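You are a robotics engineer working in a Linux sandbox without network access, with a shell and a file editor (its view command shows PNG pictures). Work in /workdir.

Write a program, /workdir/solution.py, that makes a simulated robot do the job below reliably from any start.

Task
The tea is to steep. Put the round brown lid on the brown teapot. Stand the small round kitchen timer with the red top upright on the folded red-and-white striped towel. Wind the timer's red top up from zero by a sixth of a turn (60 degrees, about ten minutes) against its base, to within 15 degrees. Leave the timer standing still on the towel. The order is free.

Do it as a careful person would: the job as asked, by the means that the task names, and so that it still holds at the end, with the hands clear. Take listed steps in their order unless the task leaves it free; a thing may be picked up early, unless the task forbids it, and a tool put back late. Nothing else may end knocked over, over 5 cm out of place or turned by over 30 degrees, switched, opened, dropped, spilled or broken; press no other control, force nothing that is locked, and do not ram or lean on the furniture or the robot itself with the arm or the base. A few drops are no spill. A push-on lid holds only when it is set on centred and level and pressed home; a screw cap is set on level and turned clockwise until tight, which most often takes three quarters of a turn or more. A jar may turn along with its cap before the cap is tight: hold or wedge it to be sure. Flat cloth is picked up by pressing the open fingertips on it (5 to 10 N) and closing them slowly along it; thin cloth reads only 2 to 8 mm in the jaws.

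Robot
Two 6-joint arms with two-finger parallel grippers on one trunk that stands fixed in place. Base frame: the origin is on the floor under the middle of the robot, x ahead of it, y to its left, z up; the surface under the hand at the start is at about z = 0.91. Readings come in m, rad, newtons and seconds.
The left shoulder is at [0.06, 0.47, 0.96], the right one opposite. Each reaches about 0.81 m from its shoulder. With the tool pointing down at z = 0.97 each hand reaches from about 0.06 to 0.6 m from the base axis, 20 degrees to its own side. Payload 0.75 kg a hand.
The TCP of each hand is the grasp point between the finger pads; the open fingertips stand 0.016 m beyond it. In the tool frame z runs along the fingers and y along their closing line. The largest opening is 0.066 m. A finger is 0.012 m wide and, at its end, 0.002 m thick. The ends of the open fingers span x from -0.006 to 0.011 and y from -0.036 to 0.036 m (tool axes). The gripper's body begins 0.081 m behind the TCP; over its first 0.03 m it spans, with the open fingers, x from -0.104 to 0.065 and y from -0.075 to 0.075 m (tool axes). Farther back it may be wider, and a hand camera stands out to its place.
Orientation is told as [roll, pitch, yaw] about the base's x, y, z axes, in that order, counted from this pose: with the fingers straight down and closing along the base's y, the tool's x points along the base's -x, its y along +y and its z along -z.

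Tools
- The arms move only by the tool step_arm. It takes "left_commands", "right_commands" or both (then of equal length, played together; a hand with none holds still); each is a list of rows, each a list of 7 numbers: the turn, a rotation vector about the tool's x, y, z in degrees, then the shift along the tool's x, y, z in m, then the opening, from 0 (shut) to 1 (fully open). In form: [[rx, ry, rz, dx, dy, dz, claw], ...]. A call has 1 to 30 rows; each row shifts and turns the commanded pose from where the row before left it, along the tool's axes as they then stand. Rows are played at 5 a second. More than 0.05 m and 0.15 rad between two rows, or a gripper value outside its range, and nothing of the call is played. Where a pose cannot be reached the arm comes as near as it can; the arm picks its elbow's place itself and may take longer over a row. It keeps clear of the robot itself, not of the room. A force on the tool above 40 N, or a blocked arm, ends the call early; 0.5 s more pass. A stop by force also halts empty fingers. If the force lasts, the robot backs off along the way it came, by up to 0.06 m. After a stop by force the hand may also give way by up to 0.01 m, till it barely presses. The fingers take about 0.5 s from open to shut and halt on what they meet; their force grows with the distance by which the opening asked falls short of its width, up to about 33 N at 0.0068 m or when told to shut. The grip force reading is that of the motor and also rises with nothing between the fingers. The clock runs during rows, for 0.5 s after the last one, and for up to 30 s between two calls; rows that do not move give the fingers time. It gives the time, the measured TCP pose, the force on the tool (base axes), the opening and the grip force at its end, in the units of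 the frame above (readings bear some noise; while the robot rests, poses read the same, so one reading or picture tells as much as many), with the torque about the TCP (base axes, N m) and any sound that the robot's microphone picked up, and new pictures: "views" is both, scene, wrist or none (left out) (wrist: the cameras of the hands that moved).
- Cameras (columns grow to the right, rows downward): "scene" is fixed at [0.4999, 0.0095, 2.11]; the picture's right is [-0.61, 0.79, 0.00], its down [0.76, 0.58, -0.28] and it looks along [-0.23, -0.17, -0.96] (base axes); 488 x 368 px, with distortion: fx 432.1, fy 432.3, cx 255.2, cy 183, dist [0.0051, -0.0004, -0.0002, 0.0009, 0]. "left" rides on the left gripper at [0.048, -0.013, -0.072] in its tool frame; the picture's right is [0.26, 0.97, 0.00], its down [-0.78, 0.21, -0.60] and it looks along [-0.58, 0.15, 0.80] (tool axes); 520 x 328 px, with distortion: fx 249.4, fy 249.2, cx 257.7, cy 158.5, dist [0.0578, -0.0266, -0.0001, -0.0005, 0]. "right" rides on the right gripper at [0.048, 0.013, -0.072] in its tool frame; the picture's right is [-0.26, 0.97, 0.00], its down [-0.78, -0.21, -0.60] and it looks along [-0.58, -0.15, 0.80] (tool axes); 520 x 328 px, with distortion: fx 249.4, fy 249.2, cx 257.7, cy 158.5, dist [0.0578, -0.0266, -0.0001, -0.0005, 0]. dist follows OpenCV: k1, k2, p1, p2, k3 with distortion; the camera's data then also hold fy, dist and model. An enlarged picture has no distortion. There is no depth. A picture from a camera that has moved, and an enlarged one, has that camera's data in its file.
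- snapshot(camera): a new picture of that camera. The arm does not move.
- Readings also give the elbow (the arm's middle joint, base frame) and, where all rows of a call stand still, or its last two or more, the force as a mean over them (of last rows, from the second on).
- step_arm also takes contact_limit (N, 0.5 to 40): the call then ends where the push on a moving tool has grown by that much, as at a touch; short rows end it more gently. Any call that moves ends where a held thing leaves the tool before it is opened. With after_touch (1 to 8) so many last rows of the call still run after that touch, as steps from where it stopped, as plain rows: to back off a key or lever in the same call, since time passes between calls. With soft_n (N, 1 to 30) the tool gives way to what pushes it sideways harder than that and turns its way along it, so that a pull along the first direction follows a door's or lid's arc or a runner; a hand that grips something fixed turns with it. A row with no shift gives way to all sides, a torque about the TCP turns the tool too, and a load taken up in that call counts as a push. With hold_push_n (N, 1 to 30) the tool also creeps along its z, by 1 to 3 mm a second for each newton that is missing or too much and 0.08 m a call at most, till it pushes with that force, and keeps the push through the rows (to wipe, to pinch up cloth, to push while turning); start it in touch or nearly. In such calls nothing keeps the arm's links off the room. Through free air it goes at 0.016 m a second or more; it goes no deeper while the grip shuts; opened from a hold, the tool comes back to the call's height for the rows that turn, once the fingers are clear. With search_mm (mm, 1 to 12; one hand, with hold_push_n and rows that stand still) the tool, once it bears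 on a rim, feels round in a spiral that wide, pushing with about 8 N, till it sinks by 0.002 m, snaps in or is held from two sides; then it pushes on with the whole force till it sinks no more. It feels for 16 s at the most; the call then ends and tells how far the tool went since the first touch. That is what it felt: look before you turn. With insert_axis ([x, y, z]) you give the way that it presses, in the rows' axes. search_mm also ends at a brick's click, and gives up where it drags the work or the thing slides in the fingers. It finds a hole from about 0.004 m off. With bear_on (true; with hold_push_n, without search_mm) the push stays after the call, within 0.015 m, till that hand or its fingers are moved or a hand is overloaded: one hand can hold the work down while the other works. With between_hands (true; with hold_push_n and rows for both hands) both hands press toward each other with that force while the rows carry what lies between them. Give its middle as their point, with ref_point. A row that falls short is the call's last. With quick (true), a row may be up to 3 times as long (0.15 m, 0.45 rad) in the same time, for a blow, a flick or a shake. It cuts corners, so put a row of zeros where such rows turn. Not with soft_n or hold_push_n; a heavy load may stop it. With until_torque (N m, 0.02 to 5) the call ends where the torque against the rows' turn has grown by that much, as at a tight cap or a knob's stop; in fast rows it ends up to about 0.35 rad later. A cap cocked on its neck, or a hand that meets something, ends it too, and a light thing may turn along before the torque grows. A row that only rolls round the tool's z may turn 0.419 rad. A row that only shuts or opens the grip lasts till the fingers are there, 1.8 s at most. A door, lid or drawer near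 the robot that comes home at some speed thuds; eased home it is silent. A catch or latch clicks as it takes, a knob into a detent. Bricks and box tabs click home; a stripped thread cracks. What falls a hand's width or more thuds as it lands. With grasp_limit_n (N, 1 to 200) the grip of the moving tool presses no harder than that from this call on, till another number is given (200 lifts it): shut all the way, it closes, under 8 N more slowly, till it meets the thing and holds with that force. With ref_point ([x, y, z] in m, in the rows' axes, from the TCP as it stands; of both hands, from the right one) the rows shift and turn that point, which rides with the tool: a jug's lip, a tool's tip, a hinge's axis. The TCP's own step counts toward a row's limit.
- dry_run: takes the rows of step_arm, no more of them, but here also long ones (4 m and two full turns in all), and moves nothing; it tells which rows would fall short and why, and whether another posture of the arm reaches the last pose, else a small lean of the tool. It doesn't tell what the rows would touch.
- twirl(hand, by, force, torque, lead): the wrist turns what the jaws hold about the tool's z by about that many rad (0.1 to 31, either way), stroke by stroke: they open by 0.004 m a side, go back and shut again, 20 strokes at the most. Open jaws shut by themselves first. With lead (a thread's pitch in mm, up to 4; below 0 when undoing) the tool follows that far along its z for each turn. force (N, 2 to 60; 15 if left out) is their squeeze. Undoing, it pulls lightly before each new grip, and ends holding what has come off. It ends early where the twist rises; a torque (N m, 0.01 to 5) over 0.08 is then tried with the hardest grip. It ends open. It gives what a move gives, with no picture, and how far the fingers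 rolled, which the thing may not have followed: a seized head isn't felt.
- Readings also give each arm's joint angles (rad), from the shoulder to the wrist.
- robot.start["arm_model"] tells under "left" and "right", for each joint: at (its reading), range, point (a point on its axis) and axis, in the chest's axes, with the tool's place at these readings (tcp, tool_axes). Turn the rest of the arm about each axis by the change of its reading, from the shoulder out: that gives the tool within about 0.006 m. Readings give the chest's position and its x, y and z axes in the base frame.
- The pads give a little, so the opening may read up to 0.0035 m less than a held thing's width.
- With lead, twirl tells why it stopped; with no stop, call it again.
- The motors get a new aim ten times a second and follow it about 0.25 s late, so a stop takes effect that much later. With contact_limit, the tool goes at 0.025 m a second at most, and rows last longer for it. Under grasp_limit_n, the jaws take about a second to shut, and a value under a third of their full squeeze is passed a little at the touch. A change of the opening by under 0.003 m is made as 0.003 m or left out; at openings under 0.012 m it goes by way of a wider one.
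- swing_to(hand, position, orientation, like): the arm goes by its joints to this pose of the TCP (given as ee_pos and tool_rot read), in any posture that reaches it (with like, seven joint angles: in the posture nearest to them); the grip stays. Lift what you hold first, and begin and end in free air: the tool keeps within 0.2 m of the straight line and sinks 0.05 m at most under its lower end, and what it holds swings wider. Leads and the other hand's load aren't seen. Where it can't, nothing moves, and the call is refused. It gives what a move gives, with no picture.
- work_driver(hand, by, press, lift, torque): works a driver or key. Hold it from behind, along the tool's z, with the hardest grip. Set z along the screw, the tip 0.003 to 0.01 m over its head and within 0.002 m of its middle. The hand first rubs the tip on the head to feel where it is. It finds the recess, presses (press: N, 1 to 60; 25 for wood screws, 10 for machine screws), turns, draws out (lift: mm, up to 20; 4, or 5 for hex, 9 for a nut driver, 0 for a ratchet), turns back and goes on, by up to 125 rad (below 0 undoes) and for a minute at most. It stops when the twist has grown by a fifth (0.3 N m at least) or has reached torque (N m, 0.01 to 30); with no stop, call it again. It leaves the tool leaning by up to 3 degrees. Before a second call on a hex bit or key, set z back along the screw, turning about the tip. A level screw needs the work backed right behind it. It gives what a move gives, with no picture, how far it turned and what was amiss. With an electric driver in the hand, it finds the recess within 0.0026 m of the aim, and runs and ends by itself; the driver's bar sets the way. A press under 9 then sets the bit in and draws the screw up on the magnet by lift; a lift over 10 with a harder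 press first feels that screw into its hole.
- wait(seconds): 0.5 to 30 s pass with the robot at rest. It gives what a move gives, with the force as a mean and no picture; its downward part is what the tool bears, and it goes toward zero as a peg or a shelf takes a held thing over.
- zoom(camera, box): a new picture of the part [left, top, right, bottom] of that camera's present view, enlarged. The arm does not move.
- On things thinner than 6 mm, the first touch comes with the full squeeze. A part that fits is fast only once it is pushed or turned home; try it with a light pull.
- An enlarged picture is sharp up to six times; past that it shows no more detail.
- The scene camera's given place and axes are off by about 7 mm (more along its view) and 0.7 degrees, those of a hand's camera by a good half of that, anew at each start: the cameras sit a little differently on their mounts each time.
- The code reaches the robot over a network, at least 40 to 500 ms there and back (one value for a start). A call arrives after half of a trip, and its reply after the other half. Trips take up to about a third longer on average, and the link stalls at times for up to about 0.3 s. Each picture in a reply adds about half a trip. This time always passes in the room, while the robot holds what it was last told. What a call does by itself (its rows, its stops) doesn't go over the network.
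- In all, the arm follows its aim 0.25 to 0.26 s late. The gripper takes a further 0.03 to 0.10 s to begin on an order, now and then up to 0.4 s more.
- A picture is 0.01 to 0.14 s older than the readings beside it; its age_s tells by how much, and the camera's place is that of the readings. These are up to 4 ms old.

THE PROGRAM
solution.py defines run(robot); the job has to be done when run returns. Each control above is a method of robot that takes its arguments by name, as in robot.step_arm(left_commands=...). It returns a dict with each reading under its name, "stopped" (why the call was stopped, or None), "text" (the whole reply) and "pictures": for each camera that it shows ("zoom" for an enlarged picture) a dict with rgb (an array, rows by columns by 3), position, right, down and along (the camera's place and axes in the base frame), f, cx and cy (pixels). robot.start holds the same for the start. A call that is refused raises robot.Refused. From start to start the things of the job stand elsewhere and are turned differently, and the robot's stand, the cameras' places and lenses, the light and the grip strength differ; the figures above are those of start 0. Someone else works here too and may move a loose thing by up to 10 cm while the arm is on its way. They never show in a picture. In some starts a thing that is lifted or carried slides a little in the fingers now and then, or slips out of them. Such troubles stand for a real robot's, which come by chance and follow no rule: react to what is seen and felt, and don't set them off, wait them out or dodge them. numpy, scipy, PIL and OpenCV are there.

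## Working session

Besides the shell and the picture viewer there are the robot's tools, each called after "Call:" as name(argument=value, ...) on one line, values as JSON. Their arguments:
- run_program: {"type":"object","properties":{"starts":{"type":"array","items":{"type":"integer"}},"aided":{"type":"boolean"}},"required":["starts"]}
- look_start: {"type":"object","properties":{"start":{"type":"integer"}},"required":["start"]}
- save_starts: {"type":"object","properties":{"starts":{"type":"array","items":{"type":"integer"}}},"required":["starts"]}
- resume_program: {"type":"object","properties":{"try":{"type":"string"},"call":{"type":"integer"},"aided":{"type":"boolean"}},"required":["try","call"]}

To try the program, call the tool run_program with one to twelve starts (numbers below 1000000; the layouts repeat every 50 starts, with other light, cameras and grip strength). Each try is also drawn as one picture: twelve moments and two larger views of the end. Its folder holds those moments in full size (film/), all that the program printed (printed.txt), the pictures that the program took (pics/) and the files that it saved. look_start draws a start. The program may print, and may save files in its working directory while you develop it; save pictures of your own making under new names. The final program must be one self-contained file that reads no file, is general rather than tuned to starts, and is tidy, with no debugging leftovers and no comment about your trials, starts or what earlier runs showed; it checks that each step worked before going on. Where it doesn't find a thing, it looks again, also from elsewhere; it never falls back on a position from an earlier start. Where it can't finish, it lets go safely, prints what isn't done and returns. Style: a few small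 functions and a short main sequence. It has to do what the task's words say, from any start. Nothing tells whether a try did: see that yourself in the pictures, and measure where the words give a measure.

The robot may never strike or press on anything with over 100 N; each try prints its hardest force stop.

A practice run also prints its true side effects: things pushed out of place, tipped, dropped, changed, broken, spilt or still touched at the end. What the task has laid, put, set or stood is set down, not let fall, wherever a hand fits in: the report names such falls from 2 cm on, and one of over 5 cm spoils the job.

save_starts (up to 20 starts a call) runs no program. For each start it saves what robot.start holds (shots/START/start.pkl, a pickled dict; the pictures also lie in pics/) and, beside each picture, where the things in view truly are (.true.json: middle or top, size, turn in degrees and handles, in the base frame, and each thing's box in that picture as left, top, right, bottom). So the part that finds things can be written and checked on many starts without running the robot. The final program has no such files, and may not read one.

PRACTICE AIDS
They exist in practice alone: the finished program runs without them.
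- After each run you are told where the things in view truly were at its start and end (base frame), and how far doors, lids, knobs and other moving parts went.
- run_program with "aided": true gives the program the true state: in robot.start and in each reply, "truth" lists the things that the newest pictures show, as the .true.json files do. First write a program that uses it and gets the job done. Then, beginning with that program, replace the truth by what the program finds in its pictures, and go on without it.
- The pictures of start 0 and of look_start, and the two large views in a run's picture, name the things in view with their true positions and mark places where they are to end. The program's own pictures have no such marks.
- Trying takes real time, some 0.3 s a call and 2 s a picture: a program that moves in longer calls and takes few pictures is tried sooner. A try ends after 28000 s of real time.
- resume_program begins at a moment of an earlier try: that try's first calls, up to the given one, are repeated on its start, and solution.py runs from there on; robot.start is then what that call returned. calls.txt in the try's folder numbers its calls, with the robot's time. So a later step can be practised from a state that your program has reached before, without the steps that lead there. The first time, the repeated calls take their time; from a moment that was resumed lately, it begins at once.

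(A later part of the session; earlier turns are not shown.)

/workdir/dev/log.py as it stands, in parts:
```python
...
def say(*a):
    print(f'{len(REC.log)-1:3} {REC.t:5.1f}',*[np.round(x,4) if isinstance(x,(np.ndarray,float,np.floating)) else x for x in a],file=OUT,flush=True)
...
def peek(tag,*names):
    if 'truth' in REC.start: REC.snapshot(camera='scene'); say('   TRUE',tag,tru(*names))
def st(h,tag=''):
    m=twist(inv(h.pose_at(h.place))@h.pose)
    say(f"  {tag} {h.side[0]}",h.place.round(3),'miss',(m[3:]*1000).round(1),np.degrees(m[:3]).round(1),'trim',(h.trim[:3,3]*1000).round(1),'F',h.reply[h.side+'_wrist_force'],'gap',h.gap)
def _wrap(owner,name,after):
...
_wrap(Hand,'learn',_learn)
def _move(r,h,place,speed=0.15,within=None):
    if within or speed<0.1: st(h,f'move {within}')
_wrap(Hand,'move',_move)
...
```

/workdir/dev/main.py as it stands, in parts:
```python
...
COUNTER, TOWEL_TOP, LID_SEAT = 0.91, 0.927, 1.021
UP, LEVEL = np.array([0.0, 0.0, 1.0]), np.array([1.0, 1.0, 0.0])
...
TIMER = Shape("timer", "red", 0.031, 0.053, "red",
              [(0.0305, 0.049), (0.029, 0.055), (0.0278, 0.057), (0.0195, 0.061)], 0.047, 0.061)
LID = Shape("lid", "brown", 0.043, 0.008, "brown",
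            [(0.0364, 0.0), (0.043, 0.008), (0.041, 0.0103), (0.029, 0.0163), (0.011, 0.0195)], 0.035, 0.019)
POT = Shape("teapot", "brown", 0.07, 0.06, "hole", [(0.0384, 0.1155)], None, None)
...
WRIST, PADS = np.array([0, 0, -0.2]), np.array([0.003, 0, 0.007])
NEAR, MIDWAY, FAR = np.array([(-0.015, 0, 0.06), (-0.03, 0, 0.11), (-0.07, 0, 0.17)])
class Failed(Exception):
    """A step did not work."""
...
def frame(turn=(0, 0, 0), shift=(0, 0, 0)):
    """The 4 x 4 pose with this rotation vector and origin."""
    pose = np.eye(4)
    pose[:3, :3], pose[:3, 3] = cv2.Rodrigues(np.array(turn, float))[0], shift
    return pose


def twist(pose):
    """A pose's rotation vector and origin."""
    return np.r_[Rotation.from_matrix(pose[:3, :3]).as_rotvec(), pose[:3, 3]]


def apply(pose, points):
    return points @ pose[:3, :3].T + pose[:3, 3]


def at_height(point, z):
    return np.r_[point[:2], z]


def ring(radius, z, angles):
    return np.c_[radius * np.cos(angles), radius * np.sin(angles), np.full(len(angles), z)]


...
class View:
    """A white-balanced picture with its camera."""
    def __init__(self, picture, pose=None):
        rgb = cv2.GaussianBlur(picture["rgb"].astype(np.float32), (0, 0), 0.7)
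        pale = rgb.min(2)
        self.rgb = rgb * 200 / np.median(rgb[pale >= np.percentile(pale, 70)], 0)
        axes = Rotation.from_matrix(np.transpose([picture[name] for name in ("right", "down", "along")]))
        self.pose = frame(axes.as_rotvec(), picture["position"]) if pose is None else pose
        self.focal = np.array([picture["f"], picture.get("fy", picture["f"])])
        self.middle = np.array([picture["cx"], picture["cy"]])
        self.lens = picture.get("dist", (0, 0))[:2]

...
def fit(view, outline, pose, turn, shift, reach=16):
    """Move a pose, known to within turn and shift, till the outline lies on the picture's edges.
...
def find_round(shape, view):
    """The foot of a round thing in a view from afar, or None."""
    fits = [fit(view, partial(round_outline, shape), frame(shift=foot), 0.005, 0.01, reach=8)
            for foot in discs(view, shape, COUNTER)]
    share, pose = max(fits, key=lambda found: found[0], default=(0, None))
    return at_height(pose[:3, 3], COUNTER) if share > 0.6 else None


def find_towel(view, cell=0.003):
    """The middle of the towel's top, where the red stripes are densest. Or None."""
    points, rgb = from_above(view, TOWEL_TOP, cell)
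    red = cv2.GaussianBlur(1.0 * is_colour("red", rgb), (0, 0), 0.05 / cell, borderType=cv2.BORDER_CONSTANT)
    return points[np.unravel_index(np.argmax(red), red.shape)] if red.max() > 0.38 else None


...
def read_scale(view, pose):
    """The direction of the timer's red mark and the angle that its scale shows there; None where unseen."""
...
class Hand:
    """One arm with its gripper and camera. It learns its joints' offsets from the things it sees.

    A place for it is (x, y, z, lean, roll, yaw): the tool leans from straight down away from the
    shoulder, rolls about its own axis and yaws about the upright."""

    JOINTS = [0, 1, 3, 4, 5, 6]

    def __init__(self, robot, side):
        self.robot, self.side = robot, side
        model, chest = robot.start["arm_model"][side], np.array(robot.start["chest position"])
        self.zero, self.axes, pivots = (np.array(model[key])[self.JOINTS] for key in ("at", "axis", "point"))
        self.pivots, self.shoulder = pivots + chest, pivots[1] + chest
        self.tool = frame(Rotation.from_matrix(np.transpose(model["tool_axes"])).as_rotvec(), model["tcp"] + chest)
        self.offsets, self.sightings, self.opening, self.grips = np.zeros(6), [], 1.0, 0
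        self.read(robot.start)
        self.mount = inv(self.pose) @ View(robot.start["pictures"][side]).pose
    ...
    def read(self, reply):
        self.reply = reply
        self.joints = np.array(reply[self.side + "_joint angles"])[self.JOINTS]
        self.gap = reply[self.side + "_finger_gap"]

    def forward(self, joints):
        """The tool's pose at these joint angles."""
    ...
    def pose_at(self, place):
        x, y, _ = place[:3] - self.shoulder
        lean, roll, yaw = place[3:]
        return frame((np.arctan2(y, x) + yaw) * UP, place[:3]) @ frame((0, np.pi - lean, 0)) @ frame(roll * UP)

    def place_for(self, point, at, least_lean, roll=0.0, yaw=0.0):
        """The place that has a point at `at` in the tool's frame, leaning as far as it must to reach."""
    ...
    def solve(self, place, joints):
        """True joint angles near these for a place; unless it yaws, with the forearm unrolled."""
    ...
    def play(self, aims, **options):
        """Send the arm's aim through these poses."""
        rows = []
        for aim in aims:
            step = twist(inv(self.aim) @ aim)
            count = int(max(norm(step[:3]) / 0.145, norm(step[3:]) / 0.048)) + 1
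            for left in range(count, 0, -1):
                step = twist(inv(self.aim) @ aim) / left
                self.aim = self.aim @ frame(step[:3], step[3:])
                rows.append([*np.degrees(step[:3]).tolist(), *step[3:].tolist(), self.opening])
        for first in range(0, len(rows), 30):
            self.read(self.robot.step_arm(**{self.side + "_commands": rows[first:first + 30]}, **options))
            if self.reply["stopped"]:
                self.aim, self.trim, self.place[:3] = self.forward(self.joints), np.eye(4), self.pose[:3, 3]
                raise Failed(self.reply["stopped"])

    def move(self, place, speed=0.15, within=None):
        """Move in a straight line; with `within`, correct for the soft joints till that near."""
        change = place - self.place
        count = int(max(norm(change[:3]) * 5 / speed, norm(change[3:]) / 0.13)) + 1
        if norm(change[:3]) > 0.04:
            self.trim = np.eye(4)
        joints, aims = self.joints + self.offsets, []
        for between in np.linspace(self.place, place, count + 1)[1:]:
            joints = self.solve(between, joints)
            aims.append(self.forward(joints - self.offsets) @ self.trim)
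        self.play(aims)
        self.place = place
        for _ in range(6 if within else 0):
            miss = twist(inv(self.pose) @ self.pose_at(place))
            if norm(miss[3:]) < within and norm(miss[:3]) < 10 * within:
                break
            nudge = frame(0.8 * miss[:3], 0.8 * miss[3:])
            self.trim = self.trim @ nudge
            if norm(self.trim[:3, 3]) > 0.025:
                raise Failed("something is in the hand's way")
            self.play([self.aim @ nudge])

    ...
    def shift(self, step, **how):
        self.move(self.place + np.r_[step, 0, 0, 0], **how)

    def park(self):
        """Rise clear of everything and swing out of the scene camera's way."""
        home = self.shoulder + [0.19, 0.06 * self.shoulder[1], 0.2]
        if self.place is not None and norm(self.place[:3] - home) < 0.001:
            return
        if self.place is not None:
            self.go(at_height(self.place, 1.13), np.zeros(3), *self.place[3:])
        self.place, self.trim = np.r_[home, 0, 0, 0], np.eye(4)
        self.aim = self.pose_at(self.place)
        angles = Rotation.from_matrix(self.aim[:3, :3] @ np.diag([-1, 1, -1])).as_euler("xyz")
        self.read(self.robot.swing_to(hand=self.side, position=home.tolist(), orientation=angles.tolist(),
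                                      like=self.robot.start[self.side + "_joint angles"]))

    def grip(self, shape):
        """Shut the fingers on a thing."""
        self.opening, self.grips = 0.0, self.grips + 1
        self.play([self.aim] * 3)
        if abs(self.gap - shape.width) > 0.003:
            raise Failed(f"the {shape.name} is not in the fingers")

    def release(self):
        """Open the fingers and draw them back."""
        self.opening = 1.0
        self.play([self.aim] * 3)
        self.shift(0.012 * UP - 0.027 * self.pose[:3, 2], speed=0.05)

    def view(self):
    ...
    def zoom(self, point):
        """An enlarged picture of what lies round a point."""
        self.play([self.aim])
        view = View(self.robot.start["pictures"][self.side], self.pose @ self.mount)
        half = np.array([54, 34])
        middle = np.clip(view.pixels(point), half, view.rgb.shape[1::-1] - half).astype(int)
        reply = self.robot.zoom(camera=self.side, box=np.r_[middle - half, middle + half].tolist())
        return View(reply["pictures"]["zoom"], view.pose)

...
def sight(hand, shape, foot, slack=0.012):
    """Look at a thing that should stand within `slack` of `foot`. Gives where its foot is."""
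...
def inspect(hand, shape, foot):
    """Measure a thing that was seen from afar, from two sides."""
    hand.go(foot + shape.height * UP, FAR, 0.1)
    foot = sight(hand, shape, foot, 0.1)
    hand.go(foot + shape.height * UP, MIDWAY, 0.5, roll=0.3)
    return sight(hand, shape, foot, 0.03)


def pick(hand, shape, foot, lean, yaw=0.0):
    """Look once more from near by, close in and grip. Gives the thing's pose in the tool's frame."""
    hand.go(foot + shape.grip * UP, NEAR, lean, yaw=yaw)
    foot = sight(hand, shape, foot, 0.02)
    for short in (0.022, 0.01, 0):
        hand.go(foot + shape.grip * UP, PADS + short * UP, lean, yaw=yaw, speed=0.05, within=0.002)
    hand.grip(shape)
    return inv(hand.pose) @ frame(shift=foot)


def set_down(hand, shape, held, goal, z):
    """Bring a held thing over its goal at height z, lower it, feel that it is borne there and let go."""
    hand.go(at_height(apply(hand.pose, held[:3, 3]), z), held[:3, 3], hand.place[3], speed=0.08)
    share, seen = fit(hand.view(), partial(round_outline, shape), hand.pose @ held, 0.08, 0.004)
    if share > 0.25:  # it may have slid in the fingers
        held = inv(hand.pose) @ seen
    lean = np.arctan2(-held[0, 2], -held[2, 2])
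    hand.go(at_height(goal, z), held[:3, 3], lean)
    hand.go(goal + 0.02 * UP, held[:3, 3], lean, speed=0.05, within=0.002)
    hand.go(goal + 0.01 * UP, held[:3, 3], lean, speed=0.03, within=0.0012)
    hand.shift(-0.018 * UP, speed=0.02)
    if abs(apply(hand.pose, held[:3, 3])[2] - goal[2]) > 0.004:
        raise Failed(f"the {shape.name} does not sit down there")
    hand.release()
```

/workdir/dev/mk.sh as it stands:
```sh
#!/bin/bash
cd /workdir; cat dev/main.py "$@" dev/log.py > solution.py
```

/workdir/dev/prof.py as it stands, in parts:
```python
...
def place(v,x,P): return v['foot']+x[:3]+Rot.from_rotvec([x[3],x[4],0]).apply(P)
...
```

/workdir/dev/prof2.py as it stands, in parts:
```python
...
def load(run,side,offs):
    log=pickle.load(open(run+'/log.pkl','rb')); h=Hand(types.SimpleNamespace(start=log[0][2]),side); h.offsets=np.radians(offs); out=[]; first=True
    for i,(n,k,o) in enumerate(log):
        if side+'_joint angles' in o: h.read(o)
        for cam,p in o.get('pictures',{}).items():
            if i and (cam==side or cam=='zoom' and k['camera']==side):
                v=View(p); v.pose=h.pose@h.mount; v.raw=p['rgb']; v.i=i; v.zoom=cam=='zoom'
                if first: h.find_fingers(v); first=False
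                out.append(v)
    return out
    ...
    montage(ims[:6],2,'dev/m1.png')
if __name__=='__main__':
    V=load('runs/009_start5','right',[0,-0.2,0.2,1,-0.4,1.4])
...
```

View /workdir/dev/m1.png

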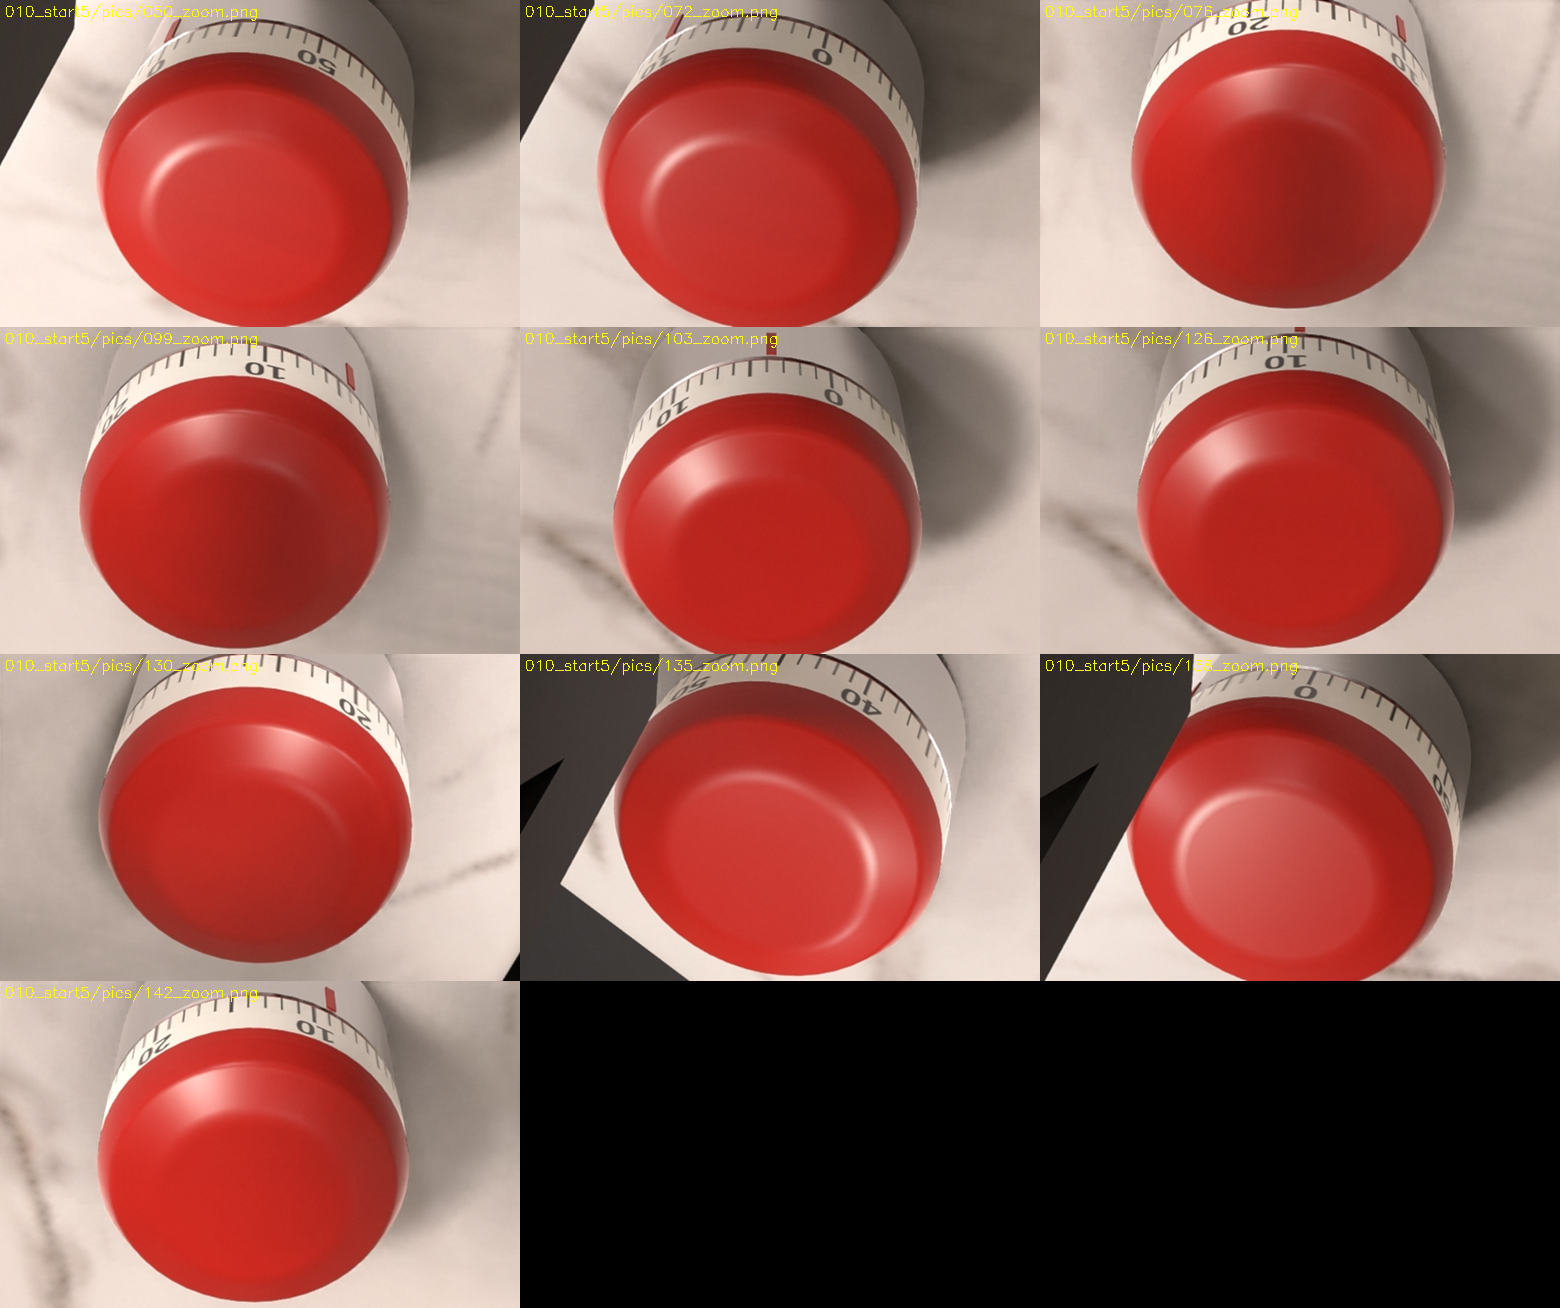

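```bash
cd /workdir; cat > dev/fric.py <<'E'
import sys,pickle,types; sys.path.insert(0,'dev')
from main import *
import matplotlib; matplotlib.use('Agg'); import matplotlib.pyplot as plt
def series(run,side):
    log=pickle.load(open(run+'/log.pkl','rb')); log=log[0] if isinstance(log,tuple) else log
    h=Hand(types.SimpleNamespace(start=log[0][2]),side); aim=None; out=[]
    for i,(n,k,o) in enumerate(log):
        if n=='swing_to' and k['hand']==side:
            aim=np.eye(4); aim[:3,:3]=Rotation.from_euler('xyz',k['orientation']).as_matrix()@np.diag([-1,1,-1]); aim[:3,3]=k['position']
        elif n=='step_arm' and side+'_commands' in k and aim is not None:
            for r in k[side+'_commands']: aim=aim@frame(np.radians(r[:3]),r[3:6])
        else: continue
        h.read(o)
        if o['stopped']: aim=h.forward(h.joints); continue
        q=least_squares(lambda q:np.r_[twist(inv(aim)@h.forward(q)),1e-3*(q-h.joints)],h.joints).x
        out.append((i,q,h.joints.copy(),h.gap))
    return out
if __name__=='__main__':
    runs=[a.split(':') for a in sys.argv[1:]]
    fig,ax=plt.subplots(6,len(runs),figsize=(4.2*len(runs),11),squeeze=False)
    for c,(r,side) in enumerate(runs):
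        S=series('runs/'+r,side); Q=np.array([s[1] for s in S]); A=np.array([s[2] for s in S]); d=np.diff(A,axis=0,prepend=A[:1])
        for j in range(6):
            col=np.where(d[:,j]>0.006,'r',np.where(d[:,j]<-0.006,'b','0.7'))
            ax[j,c].scatter([s[0] for s in S],1000*(Q-A)[:,j],c=col,s=10); ax[j,c].grid(); ax[j,c].set_title(f'{r} {side} j{j}',fontsize=8)
    plt.tight_layout(); plt.savefig('dev/m1.png',dpi=80)
E
python dev/fric.py 010_start5:left 010_start5:right 009_start5:right 007_start14:left 008_start4:right
```

```text
Traceback (most recent call last):
  File "/workdir/dev/fric.py", line 3, in <module>
    import matplotlib; matplotlib.use('Agg'); import matplotlib.pyplot as plt
    ^^^^^^^^^^^^^^^^^
ModuleNotFoundError: No module named 'matplotlib'
```

View /workdir/dev/m1.png

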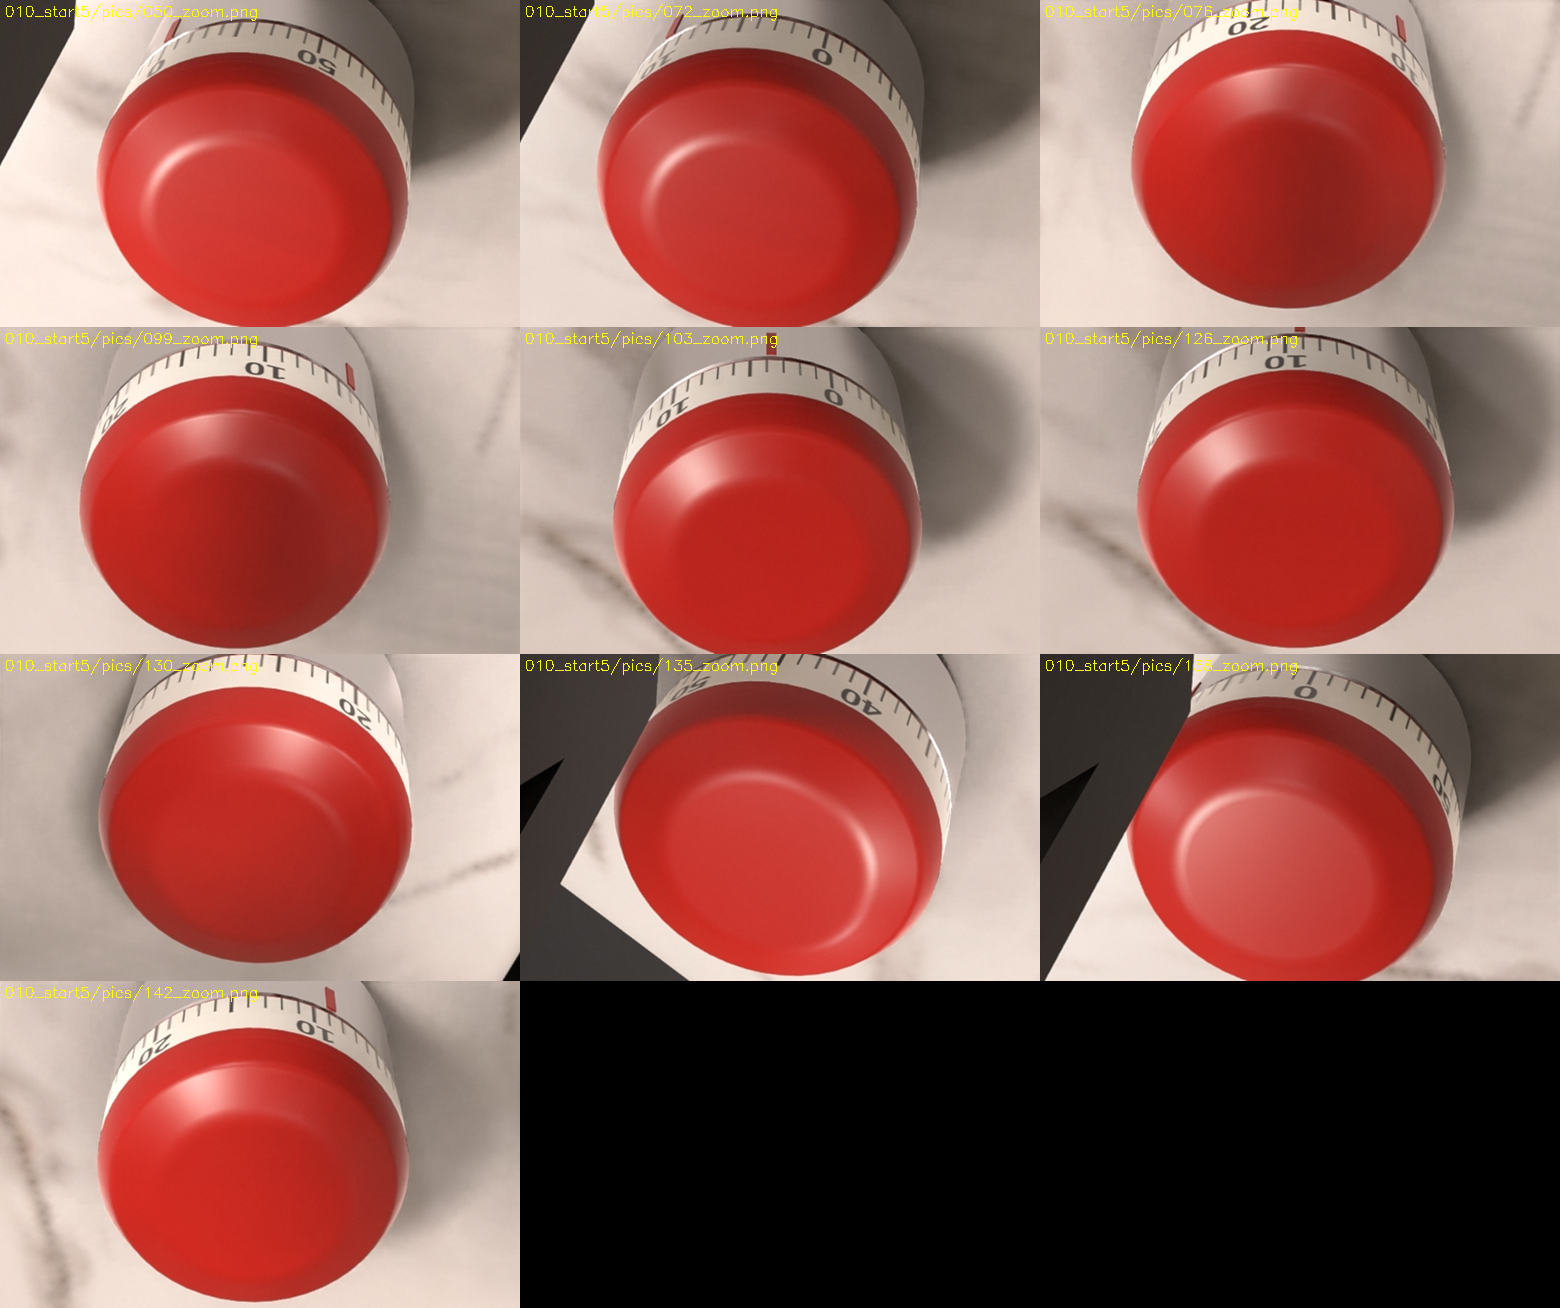

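```bash
cd /workdir; python - <<'E'
s=open('dev/fric.py').read()
s=s.replace("import matplotlib; matplotlib.use('Agg'); import matplotlib.pyplot as plt\n","")
s=s[:s.index("if __name__")]+'''if __name__=='__main__':
    for r,side in [a.split(':') for a in sys.argv[1:]]:
        S=series('runs/'+r,side); Q=np.array([s[1] for s in S]); A=np.array([s[2] for s in S]); d=np.diff(A,axis=0,prepend=A[:1]); E=1000*(Q-A)
        f=lambda m,j:('%5.1f±%4.1f'%(np.median(E[m,j]),1.48*np.median(np.abs(E[m,j]-np.median(E[m,j])))) if m.sum()>1 else '     -    ')
        print(r,side); print('  + ',' | '.join(f(d[:,j]>0.012,j) for j in range(6))); print('  - ',' | '.join(f(d[:,j]<-0.012,j) for j in range(6)))
'''
open('dev/fric.py','w').write(s)
E
python dev/fric.py 010_start5:left 010_start5:right 009_start5:right 007_start14:left 008_start4:right
python - <<'E'
import sys; sys.path.insert(0,'/workdir/dev')
from fric import *
np.set_printoptions(linewidth=200,suppress=True)
S=series('/workdir/runs/010_start5','right'); p=S[0]
for s in S: print(s[0],'lag',(1000*(s[1]-s[2])).round(),'dcmd',(1000*(s[1]-p[1])).round(),'dact',(1000*(s[2]-p[2])).round()); p=s
E
```

```text
010_start5 left
  +    4.7± 4.2 |   3.3± 2.5 |  -2.4± 4.5 |   1.5± 1.8 |   5.6± 4.0 |   6.7± 5.0
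  -   -3.7± 3.1 | -23.9± 3.6 | -18.1± 4.9 |  -0.6± 5.8 |  -5.1± 4.8 | -10.0± 2.5
010_start5 right
  +    4.0± 5.7 |   0.2± 5.2 |   4.7± 1.4 |   0.2± 7.1 |   4.1± 6.5 |   1.5± 1.0
  -   -5.8± 1.2 | -23.7± 5.0 | -16.9± 3.4 |   0.1± 2.8 | -10.2± 5.1 |  -5.3± 6.4
009_start5 right
  +   -5.2± 9.6 |   2.7± 3.8 |   4.8± 3.7 |  -2.2± 5.4 |   4.4± 5.2 |  -1.8± 1.4
  -   -0.4± 1.3 | -26.5± 8.0 | -19.4± 6.2 |   1.1± 4.9 |  -9.4± 4.6 |   2.5±11.1
007_start14 left
  +    1.4± 1.9 |   3.9± 1.8 |  -0.1± 5.3 |      -     |   3.9± 4.3 |   4.2± 1.9
  -       -     |      -     | -13.3± 3.6 |   0.5± 1.0 |  -3.5± 5.9 | -11.2± 3.9
008_start4 right
  +    5.1± 0.2 |   1.8± 3.3 |   8.0±16.1 |  -6.4± 8.0 |  -8.3±18.9 |   3.9± 9.2
  -   -2.3± 0.4 | -32.7±11.5 |  20.6±31.7 |   2.0± 2.3 | -13.4± 3.0 |   1.4± 2.1
2 lag [ -1. -15.   2.   0.  -3.   1.] dcmd [0. 0. 0. 0. 0. 0.] dact [0. 0. 0. 0. 0. 0.]
4 lag [ 8. -0. -0.  0. -7.  1.] dcmd [ 645.  137.  171.   -0. -408.    0.] dact [ 637.  122.  173.    0. -405.    0.]
5 lag [ 6. -2. -0.  0. -4.  1.] dcmd [ 0.  0.  0. -0. -0.  0.] dact [ 2.  2.  0.  0. -3.  0.]
6 lag [  0. -24.  10.   2. -14.   2.] dcmd [  13. -197.  497.  -19. -708.  298.] dact [  19. -175.  487.  -21. -698.  297.]
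7 lag [  0. -24.   5.   2.  -7.   2.] dcmd [ 0.  0.  0. -0. -0.  0.] dact [ 0.  0.  5.  0. -7.  0.]
8 lag [ -5.   1. -32.   2.  13. -10.] dcmd [  -38.  1017. -1605.     2.   696.  -340.] dact [  -33.   992. -1567.     2.   677.  -328.]
9 lag [ -3.  -6. -16.   2.   5. -10.] dcmd [-0.  0. -0.  0.  0. -0.] dact [ -2.   7. -16.   0.   8.   0.]
10 lag [ -2.  -8.   5.  -2. -11.  -3.] dcmd [  -6.   36.   92.   -0. -297.   -2.] dact [  -7.   38.   71.    3. -282.   -9.]
11 lag [-2. -8.  1. -2. -5. -3.] dcmd [-0. -0.  0. -0. -0.  0.] dact [ 0.  0.  4.  0. -6.  0.]
12 lag [  3. -26.   5.   0.   2.  -3.] dcmd [   8. -850. 1058.   -1. -210.    4.] dact [   4. -832. 1054.   -3. -216.    4.]
13 lag [ -0. -16.   6.   5. -14. -10.] dcmd [  -0.  -86.  444.   -0. -358.   -0.] dact [   3.  -96.  443.   -5. -342.    7.]
14 lag [ -0. -16.  -0.   5.  -9. -10.] dcmd [-0. -0.  0. -0. -0.  0.] dact [ 0.  0.  6.  0. -5.  0.]
15 lag [ -4.   2. -16.   5. -10.  -6.] dcmd [  1. 138. -53.  -0. -85.  -0.] dact [  4. 120. -37.   0. -84.  -4.]
16 lag [ -6.   1. -17.  13.  -6. -16.] dcmd [ -2.   1. -13.   6.  -8.  -5.] dact [  0.   2. -12.  -2. -12.   4.]
17 lag [ -5.   3. -13.  10.  -5. -14.] dcmd [  0.  38.   2.   0. -41.  -0.] dact [  0.  36.  -2.   3. -42.  -2.]
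18 lag [ -5.   4. -11.  10. -10. -12.] dcmd [  0.  33.   1.   0. -33.  -0.] dact [  0.  32.  -2.   0. -28.  -2.]
19 lag [ -8.   5.  -9.  12.  -7. -17.] dcmd [-3.  3.  1.  3. -2. -5.] dact [ 0.  2.  0.  2. -5.  0.]
20 lag [-2.  6. -8. -5. -3. -1.] dcmd [-3.  2.  1.  1.  2. -5.] dact [ -9.   1.   0.  18.  -2. -21.]
21 lag [ 2.  4. -6. -2.  0.  0.] dcmd [  4.   1.   2. -13.   3.  12.] dact [  0.   2.   0. -16.   0.  11.]
22 lag [ 1. -1. -4.  7.  1. -9.] dcmd [ 4. -1.  2.  0.  4.  3.] dact [ 5.  4.  0. -9.  3. 12.]
23 lag [ 1.  1. -4.  5. -3. -7.] dcmd [-0. -0. -0.  0.  0. -0.] dact [ 0. -2.  0.  2.  4. -2.]
25 lag [ -1. -23. -21.  -2.   4.   3.] dcmd [  -3. -127. -402.    2.  532.    1.] dact [  -1. -103. -385.    9.  524.   -9.]
26 lag [ -1. -23. -19.  -2.   3.   3.] dcmd [ 0.  0. -0.  0.  0. -0.] dact [ 0.  0. -2.  0.  1.  0.]
27 lag [ -2. -12.  -3.   0. -14.   1.] dcmd [   -5.   960. -1251.    -0.   248.     0.] dact [   -4.   949. -1267.    -2.   266.     2.]
28 lag [-2. -8.  6.  2. -6.  1.] dcmd [ 0. 27.  1. -0. 11. -0.] dact [ 0. 23. -7. -2.  3.  0.]
29 lag [ -3. -19.  10.  -1. -13.   2.] dcmd [-1. -6.  4.  2. -5.  1.] dact [0. 5. 0. 5. 2. 0.]
30 lag [ -3. -30.   7.   5. -12.  -3.] dcmd [ -1. -10.   5.  -2.  -7.   1.] dact [-2.  0.  7. -7. -7.  5.]
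31 lag [ -2. -41.   2.   6.  -9.  -6.] dcmd [  0. -11.   0.   4.  -1.  -3.] dact [ 0.  0.  5.  2. -5.  0.]
32 lag [ -2. -50.  -1.  -0.  -7.  -5.] dcmd [  0. -11.  -4.   2.   3.  -3.] dact [ 0. -2.  0.  9.  1. -5.]
33 lag [  0. -56.  -2.   0. -12.   1.] dcmd [  2. -32.   4.  -7. -59.   5.] dact [  0. -26.   5.  -7. -54.   0.]
34 lag [ -7. -19.   4.   5.   4.   1.] dcmd [ -617. -1060.  1041.    19.   722.    40.] dact [ -610. -1097.  1035.    14.   707.    40.]
```

```bash
cd /workdir; python - <<'E'
p='dev/main.py'; s=open(p).read()
def rep(a,b):
    global s
    assert s.count(a)==1,(s.count(a),a)
    s=s.replace(a,b)
i=s.index('    def move('); j=s.index('    def grip(')
s=s[:i]+'''    def move(self, place, speed=0.15, lag=0.0):
        """Move in a straight line, with each joint aimed beyond its goal by its lag."""
        change = place - self.place
        count = int(max(norm(change[:3]) * 5 / speed, norm(change[3:]) / 0.13)) + 1
        joints, aims = self.joints + self.offsets, []
        for between in np.linspace(self.place, place, count + 1)[1:]:
            joints = self.solve(between, joints)
            aims.append(self.forward(joints - self.offsets + lag))
        self.play(aims)
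        self.place, self.lag = place, joints - self.offsets + lag - self.joints

    def go(self, point, at, lean, roll=0.0, yaw=0.0):
        """Move through free air till a point lies at `at` in the tool's frame."""
        self.move(self.place_for(point, at, lean, roll, yaw))

    def lower(self, place, within):
        """Come down to a place, making up for the soft joints' lag till the tool is that near."""
        for attempt in range(8):
            place[2] = min(place[2], self.pose[2, 3])
            self.move(place, 0.04, self.lag if attempt else self.lag * self.PITCHING)
            miss, push = self.pose[:3, 3] - place[:3], self.aim[:3, 3] - self.forward(self.joints)[:3, 3]
            if norm(miss[:2]) < within and miss[2] < within:
                return
            if norm(push[:2]) > 0.02 or push[2] < -0.012:
                raise Failed("something is in the hand's way")

    def press(self, depth):
        """Aim this much lower; gives how far the tool sank."""
        start = self.pose[2, 3]
        self.move(np.r_[self.place[:2], start - depth, self.place[3:]], 0.02, self.lag * self.PITCHING)
        return start - self.pose[2, 3]

    def park(self):
        """Rise clear of everything and swing out of the scene camera's way."""
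        home = self.shoulder + [0.19, 0.06 * self.shoulder[1], 0.2]
        if self.place is not None and norm(self.place[:3] - home) < 0.001:
            return
        if self.place is not None:
            self.go(at_height(self.place, 1.13), np.zeros(3), *self.place[3:])
        self.place = np.r_[home, 0, 0, 0]
        self.aim = self.pose_at(self.place)
        angles = Rotation.from_matrix(self.aim[:3, :3] @ np.diag([-1, 1, -1])).as_euler("xyz")
        self.read(self.robot.swing_to(hand=self.side, position=home.tolist(), orientation=angles.tolist(),
                                      like=self.robot.start[self.side + "_joint angles"]))

'''+s[j:]
rep("    JOINTS = [0, 1, 3, 4, 5, 6]\n","    JOINTS = [0, 1, 3, 4, 5, 6]\n    PITCHING = np.array([0, 1, 1, 0, 1, 0])\n")
rep("self.aim, self.trim, self.place[:3] = self.forward(self.joints), np.eye(4), self.pose[:3, 3]","self.aim, self.place[:3] = self.forward(self.joints), self.pose[:3, 3]")
rep("        self.shift(0.012 * UP - 0.027 * self.pose[:3, 2], speed=0.05)\n","        self.go(self.place[:3] + 0.03 * UP, 0.04 * UP, *self.place[3:], speed=0.06)\n")
rep("def go(self, point, at, lean, roll=0.0, yaw=0.0):","def go(self, point, at, lean, roll=0.0, yaw=0.0, speed=0.15):")
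rep("self.move(self.place_for(point, at, lean, roll, yaw))","self.move(self.place_for(point, at, lean, roll, yaw), speed)")
rep("half = np.array([54, 34])","half = np.array([73, 46])")
rep("hand.go(foot + shape.grip * UP, PADS + short * UP, lean, yaw=yaw, speed=0.05, within=0.002)","hand.lower(hand.place_for(foot + shape.grip * UP, PADS + short * UP, lean, yaw=yaw), 0.002)")
i=s.index('    hand.go(goal + 0.02 * UP')
s=s[:i]+'''    for height, within in ((0.02, 0.002), (0.011, 0.0012)):
        hand.lower(hand.place_for(goal + height * UP, held[:3, 3], lean), within)
    hand.press(apply(hand.pose, held[:3, 3])[2] - goal[2] + 0.009)
    if abs(apply(hand.pose, held[:3, 3])[2] - goal[2]) > 0.004:
        raise Failed(f"the {shape.name} does not sit down there")
    hand.release()


def read_dial(hand, foot):
    """Look round the timer for its mark and face it. Gives the angle that it shows, or None."""
    x, y, _ = hand.shoulder - foot
    sides = list(np.arctan2(y, x) + np.array([0, 1.7, 3.0, -1.7]))
    for _ in range(6):
        side = sides.pop(0)
        eye = foot + ring(0.13, 0.26, np.array([side]))[0]
        x, y, _ = hand.shoulder - eye
        roll = (np.arctan2(y, x) - side + np.pi) % (2 * np.pi) - np.pi
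        hand.go(eye, hand.mount[:3, 3], 0.0, np.clip(roll, -2.85, 2.85))
        view = hand.zoom(foot + 0.035 * UP)
        share, pose = fit(view, partial(round_outline, TIMER), frame(shift=foot), 0.01, 0.01, reach=40)
        mark, angle = read_scale(view, pose)
        if mark is not None and np.cos(mark - side) > 0.87:
            return angle
        if mark is not None:
            sides.insert(0, mark)
        if not sides:
            return None
'''
open(p,'w').write(s)
p='dev/log.py'; s=open(p).read()
rep("""'trim',(h.trim[:3,3]*1000).round(1)""","""'lag',(h.lag*1000).round()""")
rep("""m=twist(inv(h.pose_at(h.place))@h.pose)
""","""m=twist(inv(h.pose_at(h.place))@h.pose); d=h.pose[:3,3]-h.place[:3]; u=(h.place[:3]-h.shoulder)*LEVEL; u/=norm(u); m[3:]=d@u,d@np.cross(UP,u),d[2]
""")
rep("""def _move(r,h,place,speed=0.15,within=None):
    if within or speed<0.1: st(h,f'move {within}')""","""def _move(r,h,place,speed=0.15,lag=0):
    if speed<0.1: st(h,f'move')""")
open(p,'w').write(s)
E
cat > dev/x5.py <<'E'

def run(robot):
    L,R=Hand(robot,'left'),Hand(robot,'right')
    L.park(); R.park()
    v=View(robot.snapshot(camera='scene')['pictures']['scene'])
    D,P,T,W=find_round(LID,v),find_round(POT,v),find_round(TIMER,v),find_towel(v); say(D,P,T,W)
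    try:
        D=inspect(R,LID,D)
        R.go(P+0.119*UP,MIDWAY,0.4); P=sight(R,POT,P,0.05)
        lean=R.place_for(at_height(P,LID_SEAT+0.02+LID.grip),PADS,0.4)[3]; say('lean',lean)
        R.go(P+0.15*UP,np.array([-0.005,0,0.04]),lean); P=sight(R,POT,P,0.02)
        R.go(at_height(D,1.09),PADS,lean)
        held=pick(R,LID,D,lean); peek('picked','teapot lid')
        set_down(R,LID,held,at_height(P,LID_SEAT),1.07); peek('set','teapot lid','teapot')
        R.view(); R.go(P+0.14*UP,MIDWAY,0.5); R.zoom(P+0.13*UP); R.view()
        R.go(P+0.14*UP,np.array([-0.01,0,0.1]),0.9); R.zoom(P+0.13*UP); R.view()
    except Failed as e: say('FAILED',e)
    R.park()
    T=inspect(L,TIMER,T)
    for lean,turn in ((0.2,1.15),):
        held=pick(L,TIMER,T,lean,yaw=turn/2); peek('picked','kitchen timer','dial')
        T=apply(L.pose,held[:3,3]); lag=L.lag*L.PITCHING
        L.move(L.place_for(T+0.04*UP,PADS,lean,yaw=turn/2),0.05,lag); peek('pressed','kitchen timer','dial')
        L.move(L.place_for(T+0.04*UP,PADS,lean,yaw=-turn/2),0.05,lag); peek('turned','kitchen timer','dial')
        L.release(); peek('released','kitchen timer','dial')
        a=read_dial(L,T)
    held=pick(L,TIMER,T,L.place_for(W+0.07*UP,PADS,0.4)[3])
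    set_down(L,TIMER,held,W,0.965); L.park(); peek('end','kitchen timer','dial','folded tea towel')
E
dev/mk.sh dev/x5.py; python -c "import ast;ast.parse(open('/workdir/solution.py').read())"
```

```text
(no output)
```

Call:
run_program(starts=[5,22], aided=true)

```text
start 5: the program ran to its end; ended at 81 s after 57 calls; force stops 0; side effects: none; picture: runs/011_start5/film.png
truly, at the start (base frame, m): teapot lid middle [0.384, -0.305, 0.93], turned 80.0 degrees; teapot middle [0.62, -0.194, 0.969], turned 90.0 degrees; kitchen timer middle [0.308, 0.247, 0.927], turned -81.0 degrees; folded tea towel middle [0.363, -0.005, 0.918], turned -110.0 degrees; dial middle [0.308, 0.247, 0.958], turned to 0.0 degrees (shut 0.0, open 355.0); measuring jug middle [0.575, 0.285, 0.982], turned -130.0 degrees
truly, at the end (base frame, m): teapot lid middle [0.457, -0.335, 0.93], turned 83.0 degrees; teapot middle [0.62, -0.194, 0.969], turned 90.0 degrees; kitchen timer middle [0.367, 0.004, 0.944], turned -93.0 degrees; folded tea towel middle [0.363, -0.005, 0.918], turned -110.0 degrees; dial middle [0.367, 0.004, 0.974], turned to 63.3 degrees (shut 0.0, open 355.0); measuring jug middle [0.575, 0.285, 0.982], turned -130.0 degrees
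truly, parts that move: dial turns from 0 (shut) to 355 (open) degrees: 0 at the start, 0 to 69.3 on the way, 63.3 at the end; wide unit top drawer slides from 0 (shut) to 420 (open) mm: 0 at the start, 0 to 0 on the way, 0 at the end

start 22: the program ran to its end; ended at 81 s after 60 calls; force stops 0; side effects: none; picture: runs/011_start22/film.png
truly, at the start (base frame, m): teapot lid middle [0.424, -0.157, 0.93], turned -9.0 degrees; teapot middle [0.667, -0.056, 0.969], turned -92.0 degrees; kitchen timer middle [0.455, 0.171, 0.927], turned -132.0 degrees; folded tea towel middle [0.462, 0.006, 0.918], turned 95.0 degrees; dial middle [0.455, 0.171, 0.958], turned to 0.0 degrees (shut 0.0, open 355.0)
truly, at the end (base frame, m): teapot lid middle [0.424, -0.157, 0.93], turned -9.0 degrees; teapot middle [0.667, -0.056, 0.969], turned -92.0 degrees; kitchen timer middle [0.466, 0.004, 0.944], turned -142.0 degrees; folded tea towel middle [0.462, 0.006, 0.918], turned 95.0 degrees; dial middle [0.466, 0.004, 0.974], turned to 64.0 degrees (shut 0.0, open 355.0); mug middle [0.45, 0.631, 0.965], turned -90.0 degrees; measuring jug middle [0.625, 0.335, 0.982], turned -130.0 degrees
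truly, parts that move: dial turns from 0 (shut) to 355 (open) degrees: 0 at the start, 0 to 68.4 on the way, 64 at the end; wide unit top drawer slides from 0 (shut) to 420 (open) mm: 0 at the start, 0 to 0 on the way, 0 at the end; spray bottle trigger turns from 0 (shut) to 20 (open) degrees: -0 at the start, -0 to -0 on the way, -0 at the end; kettle switch turns from 0 (shut) to 14 (open) degrees: 0 at the start, 0 to 0 on the way, 0 at the end
```

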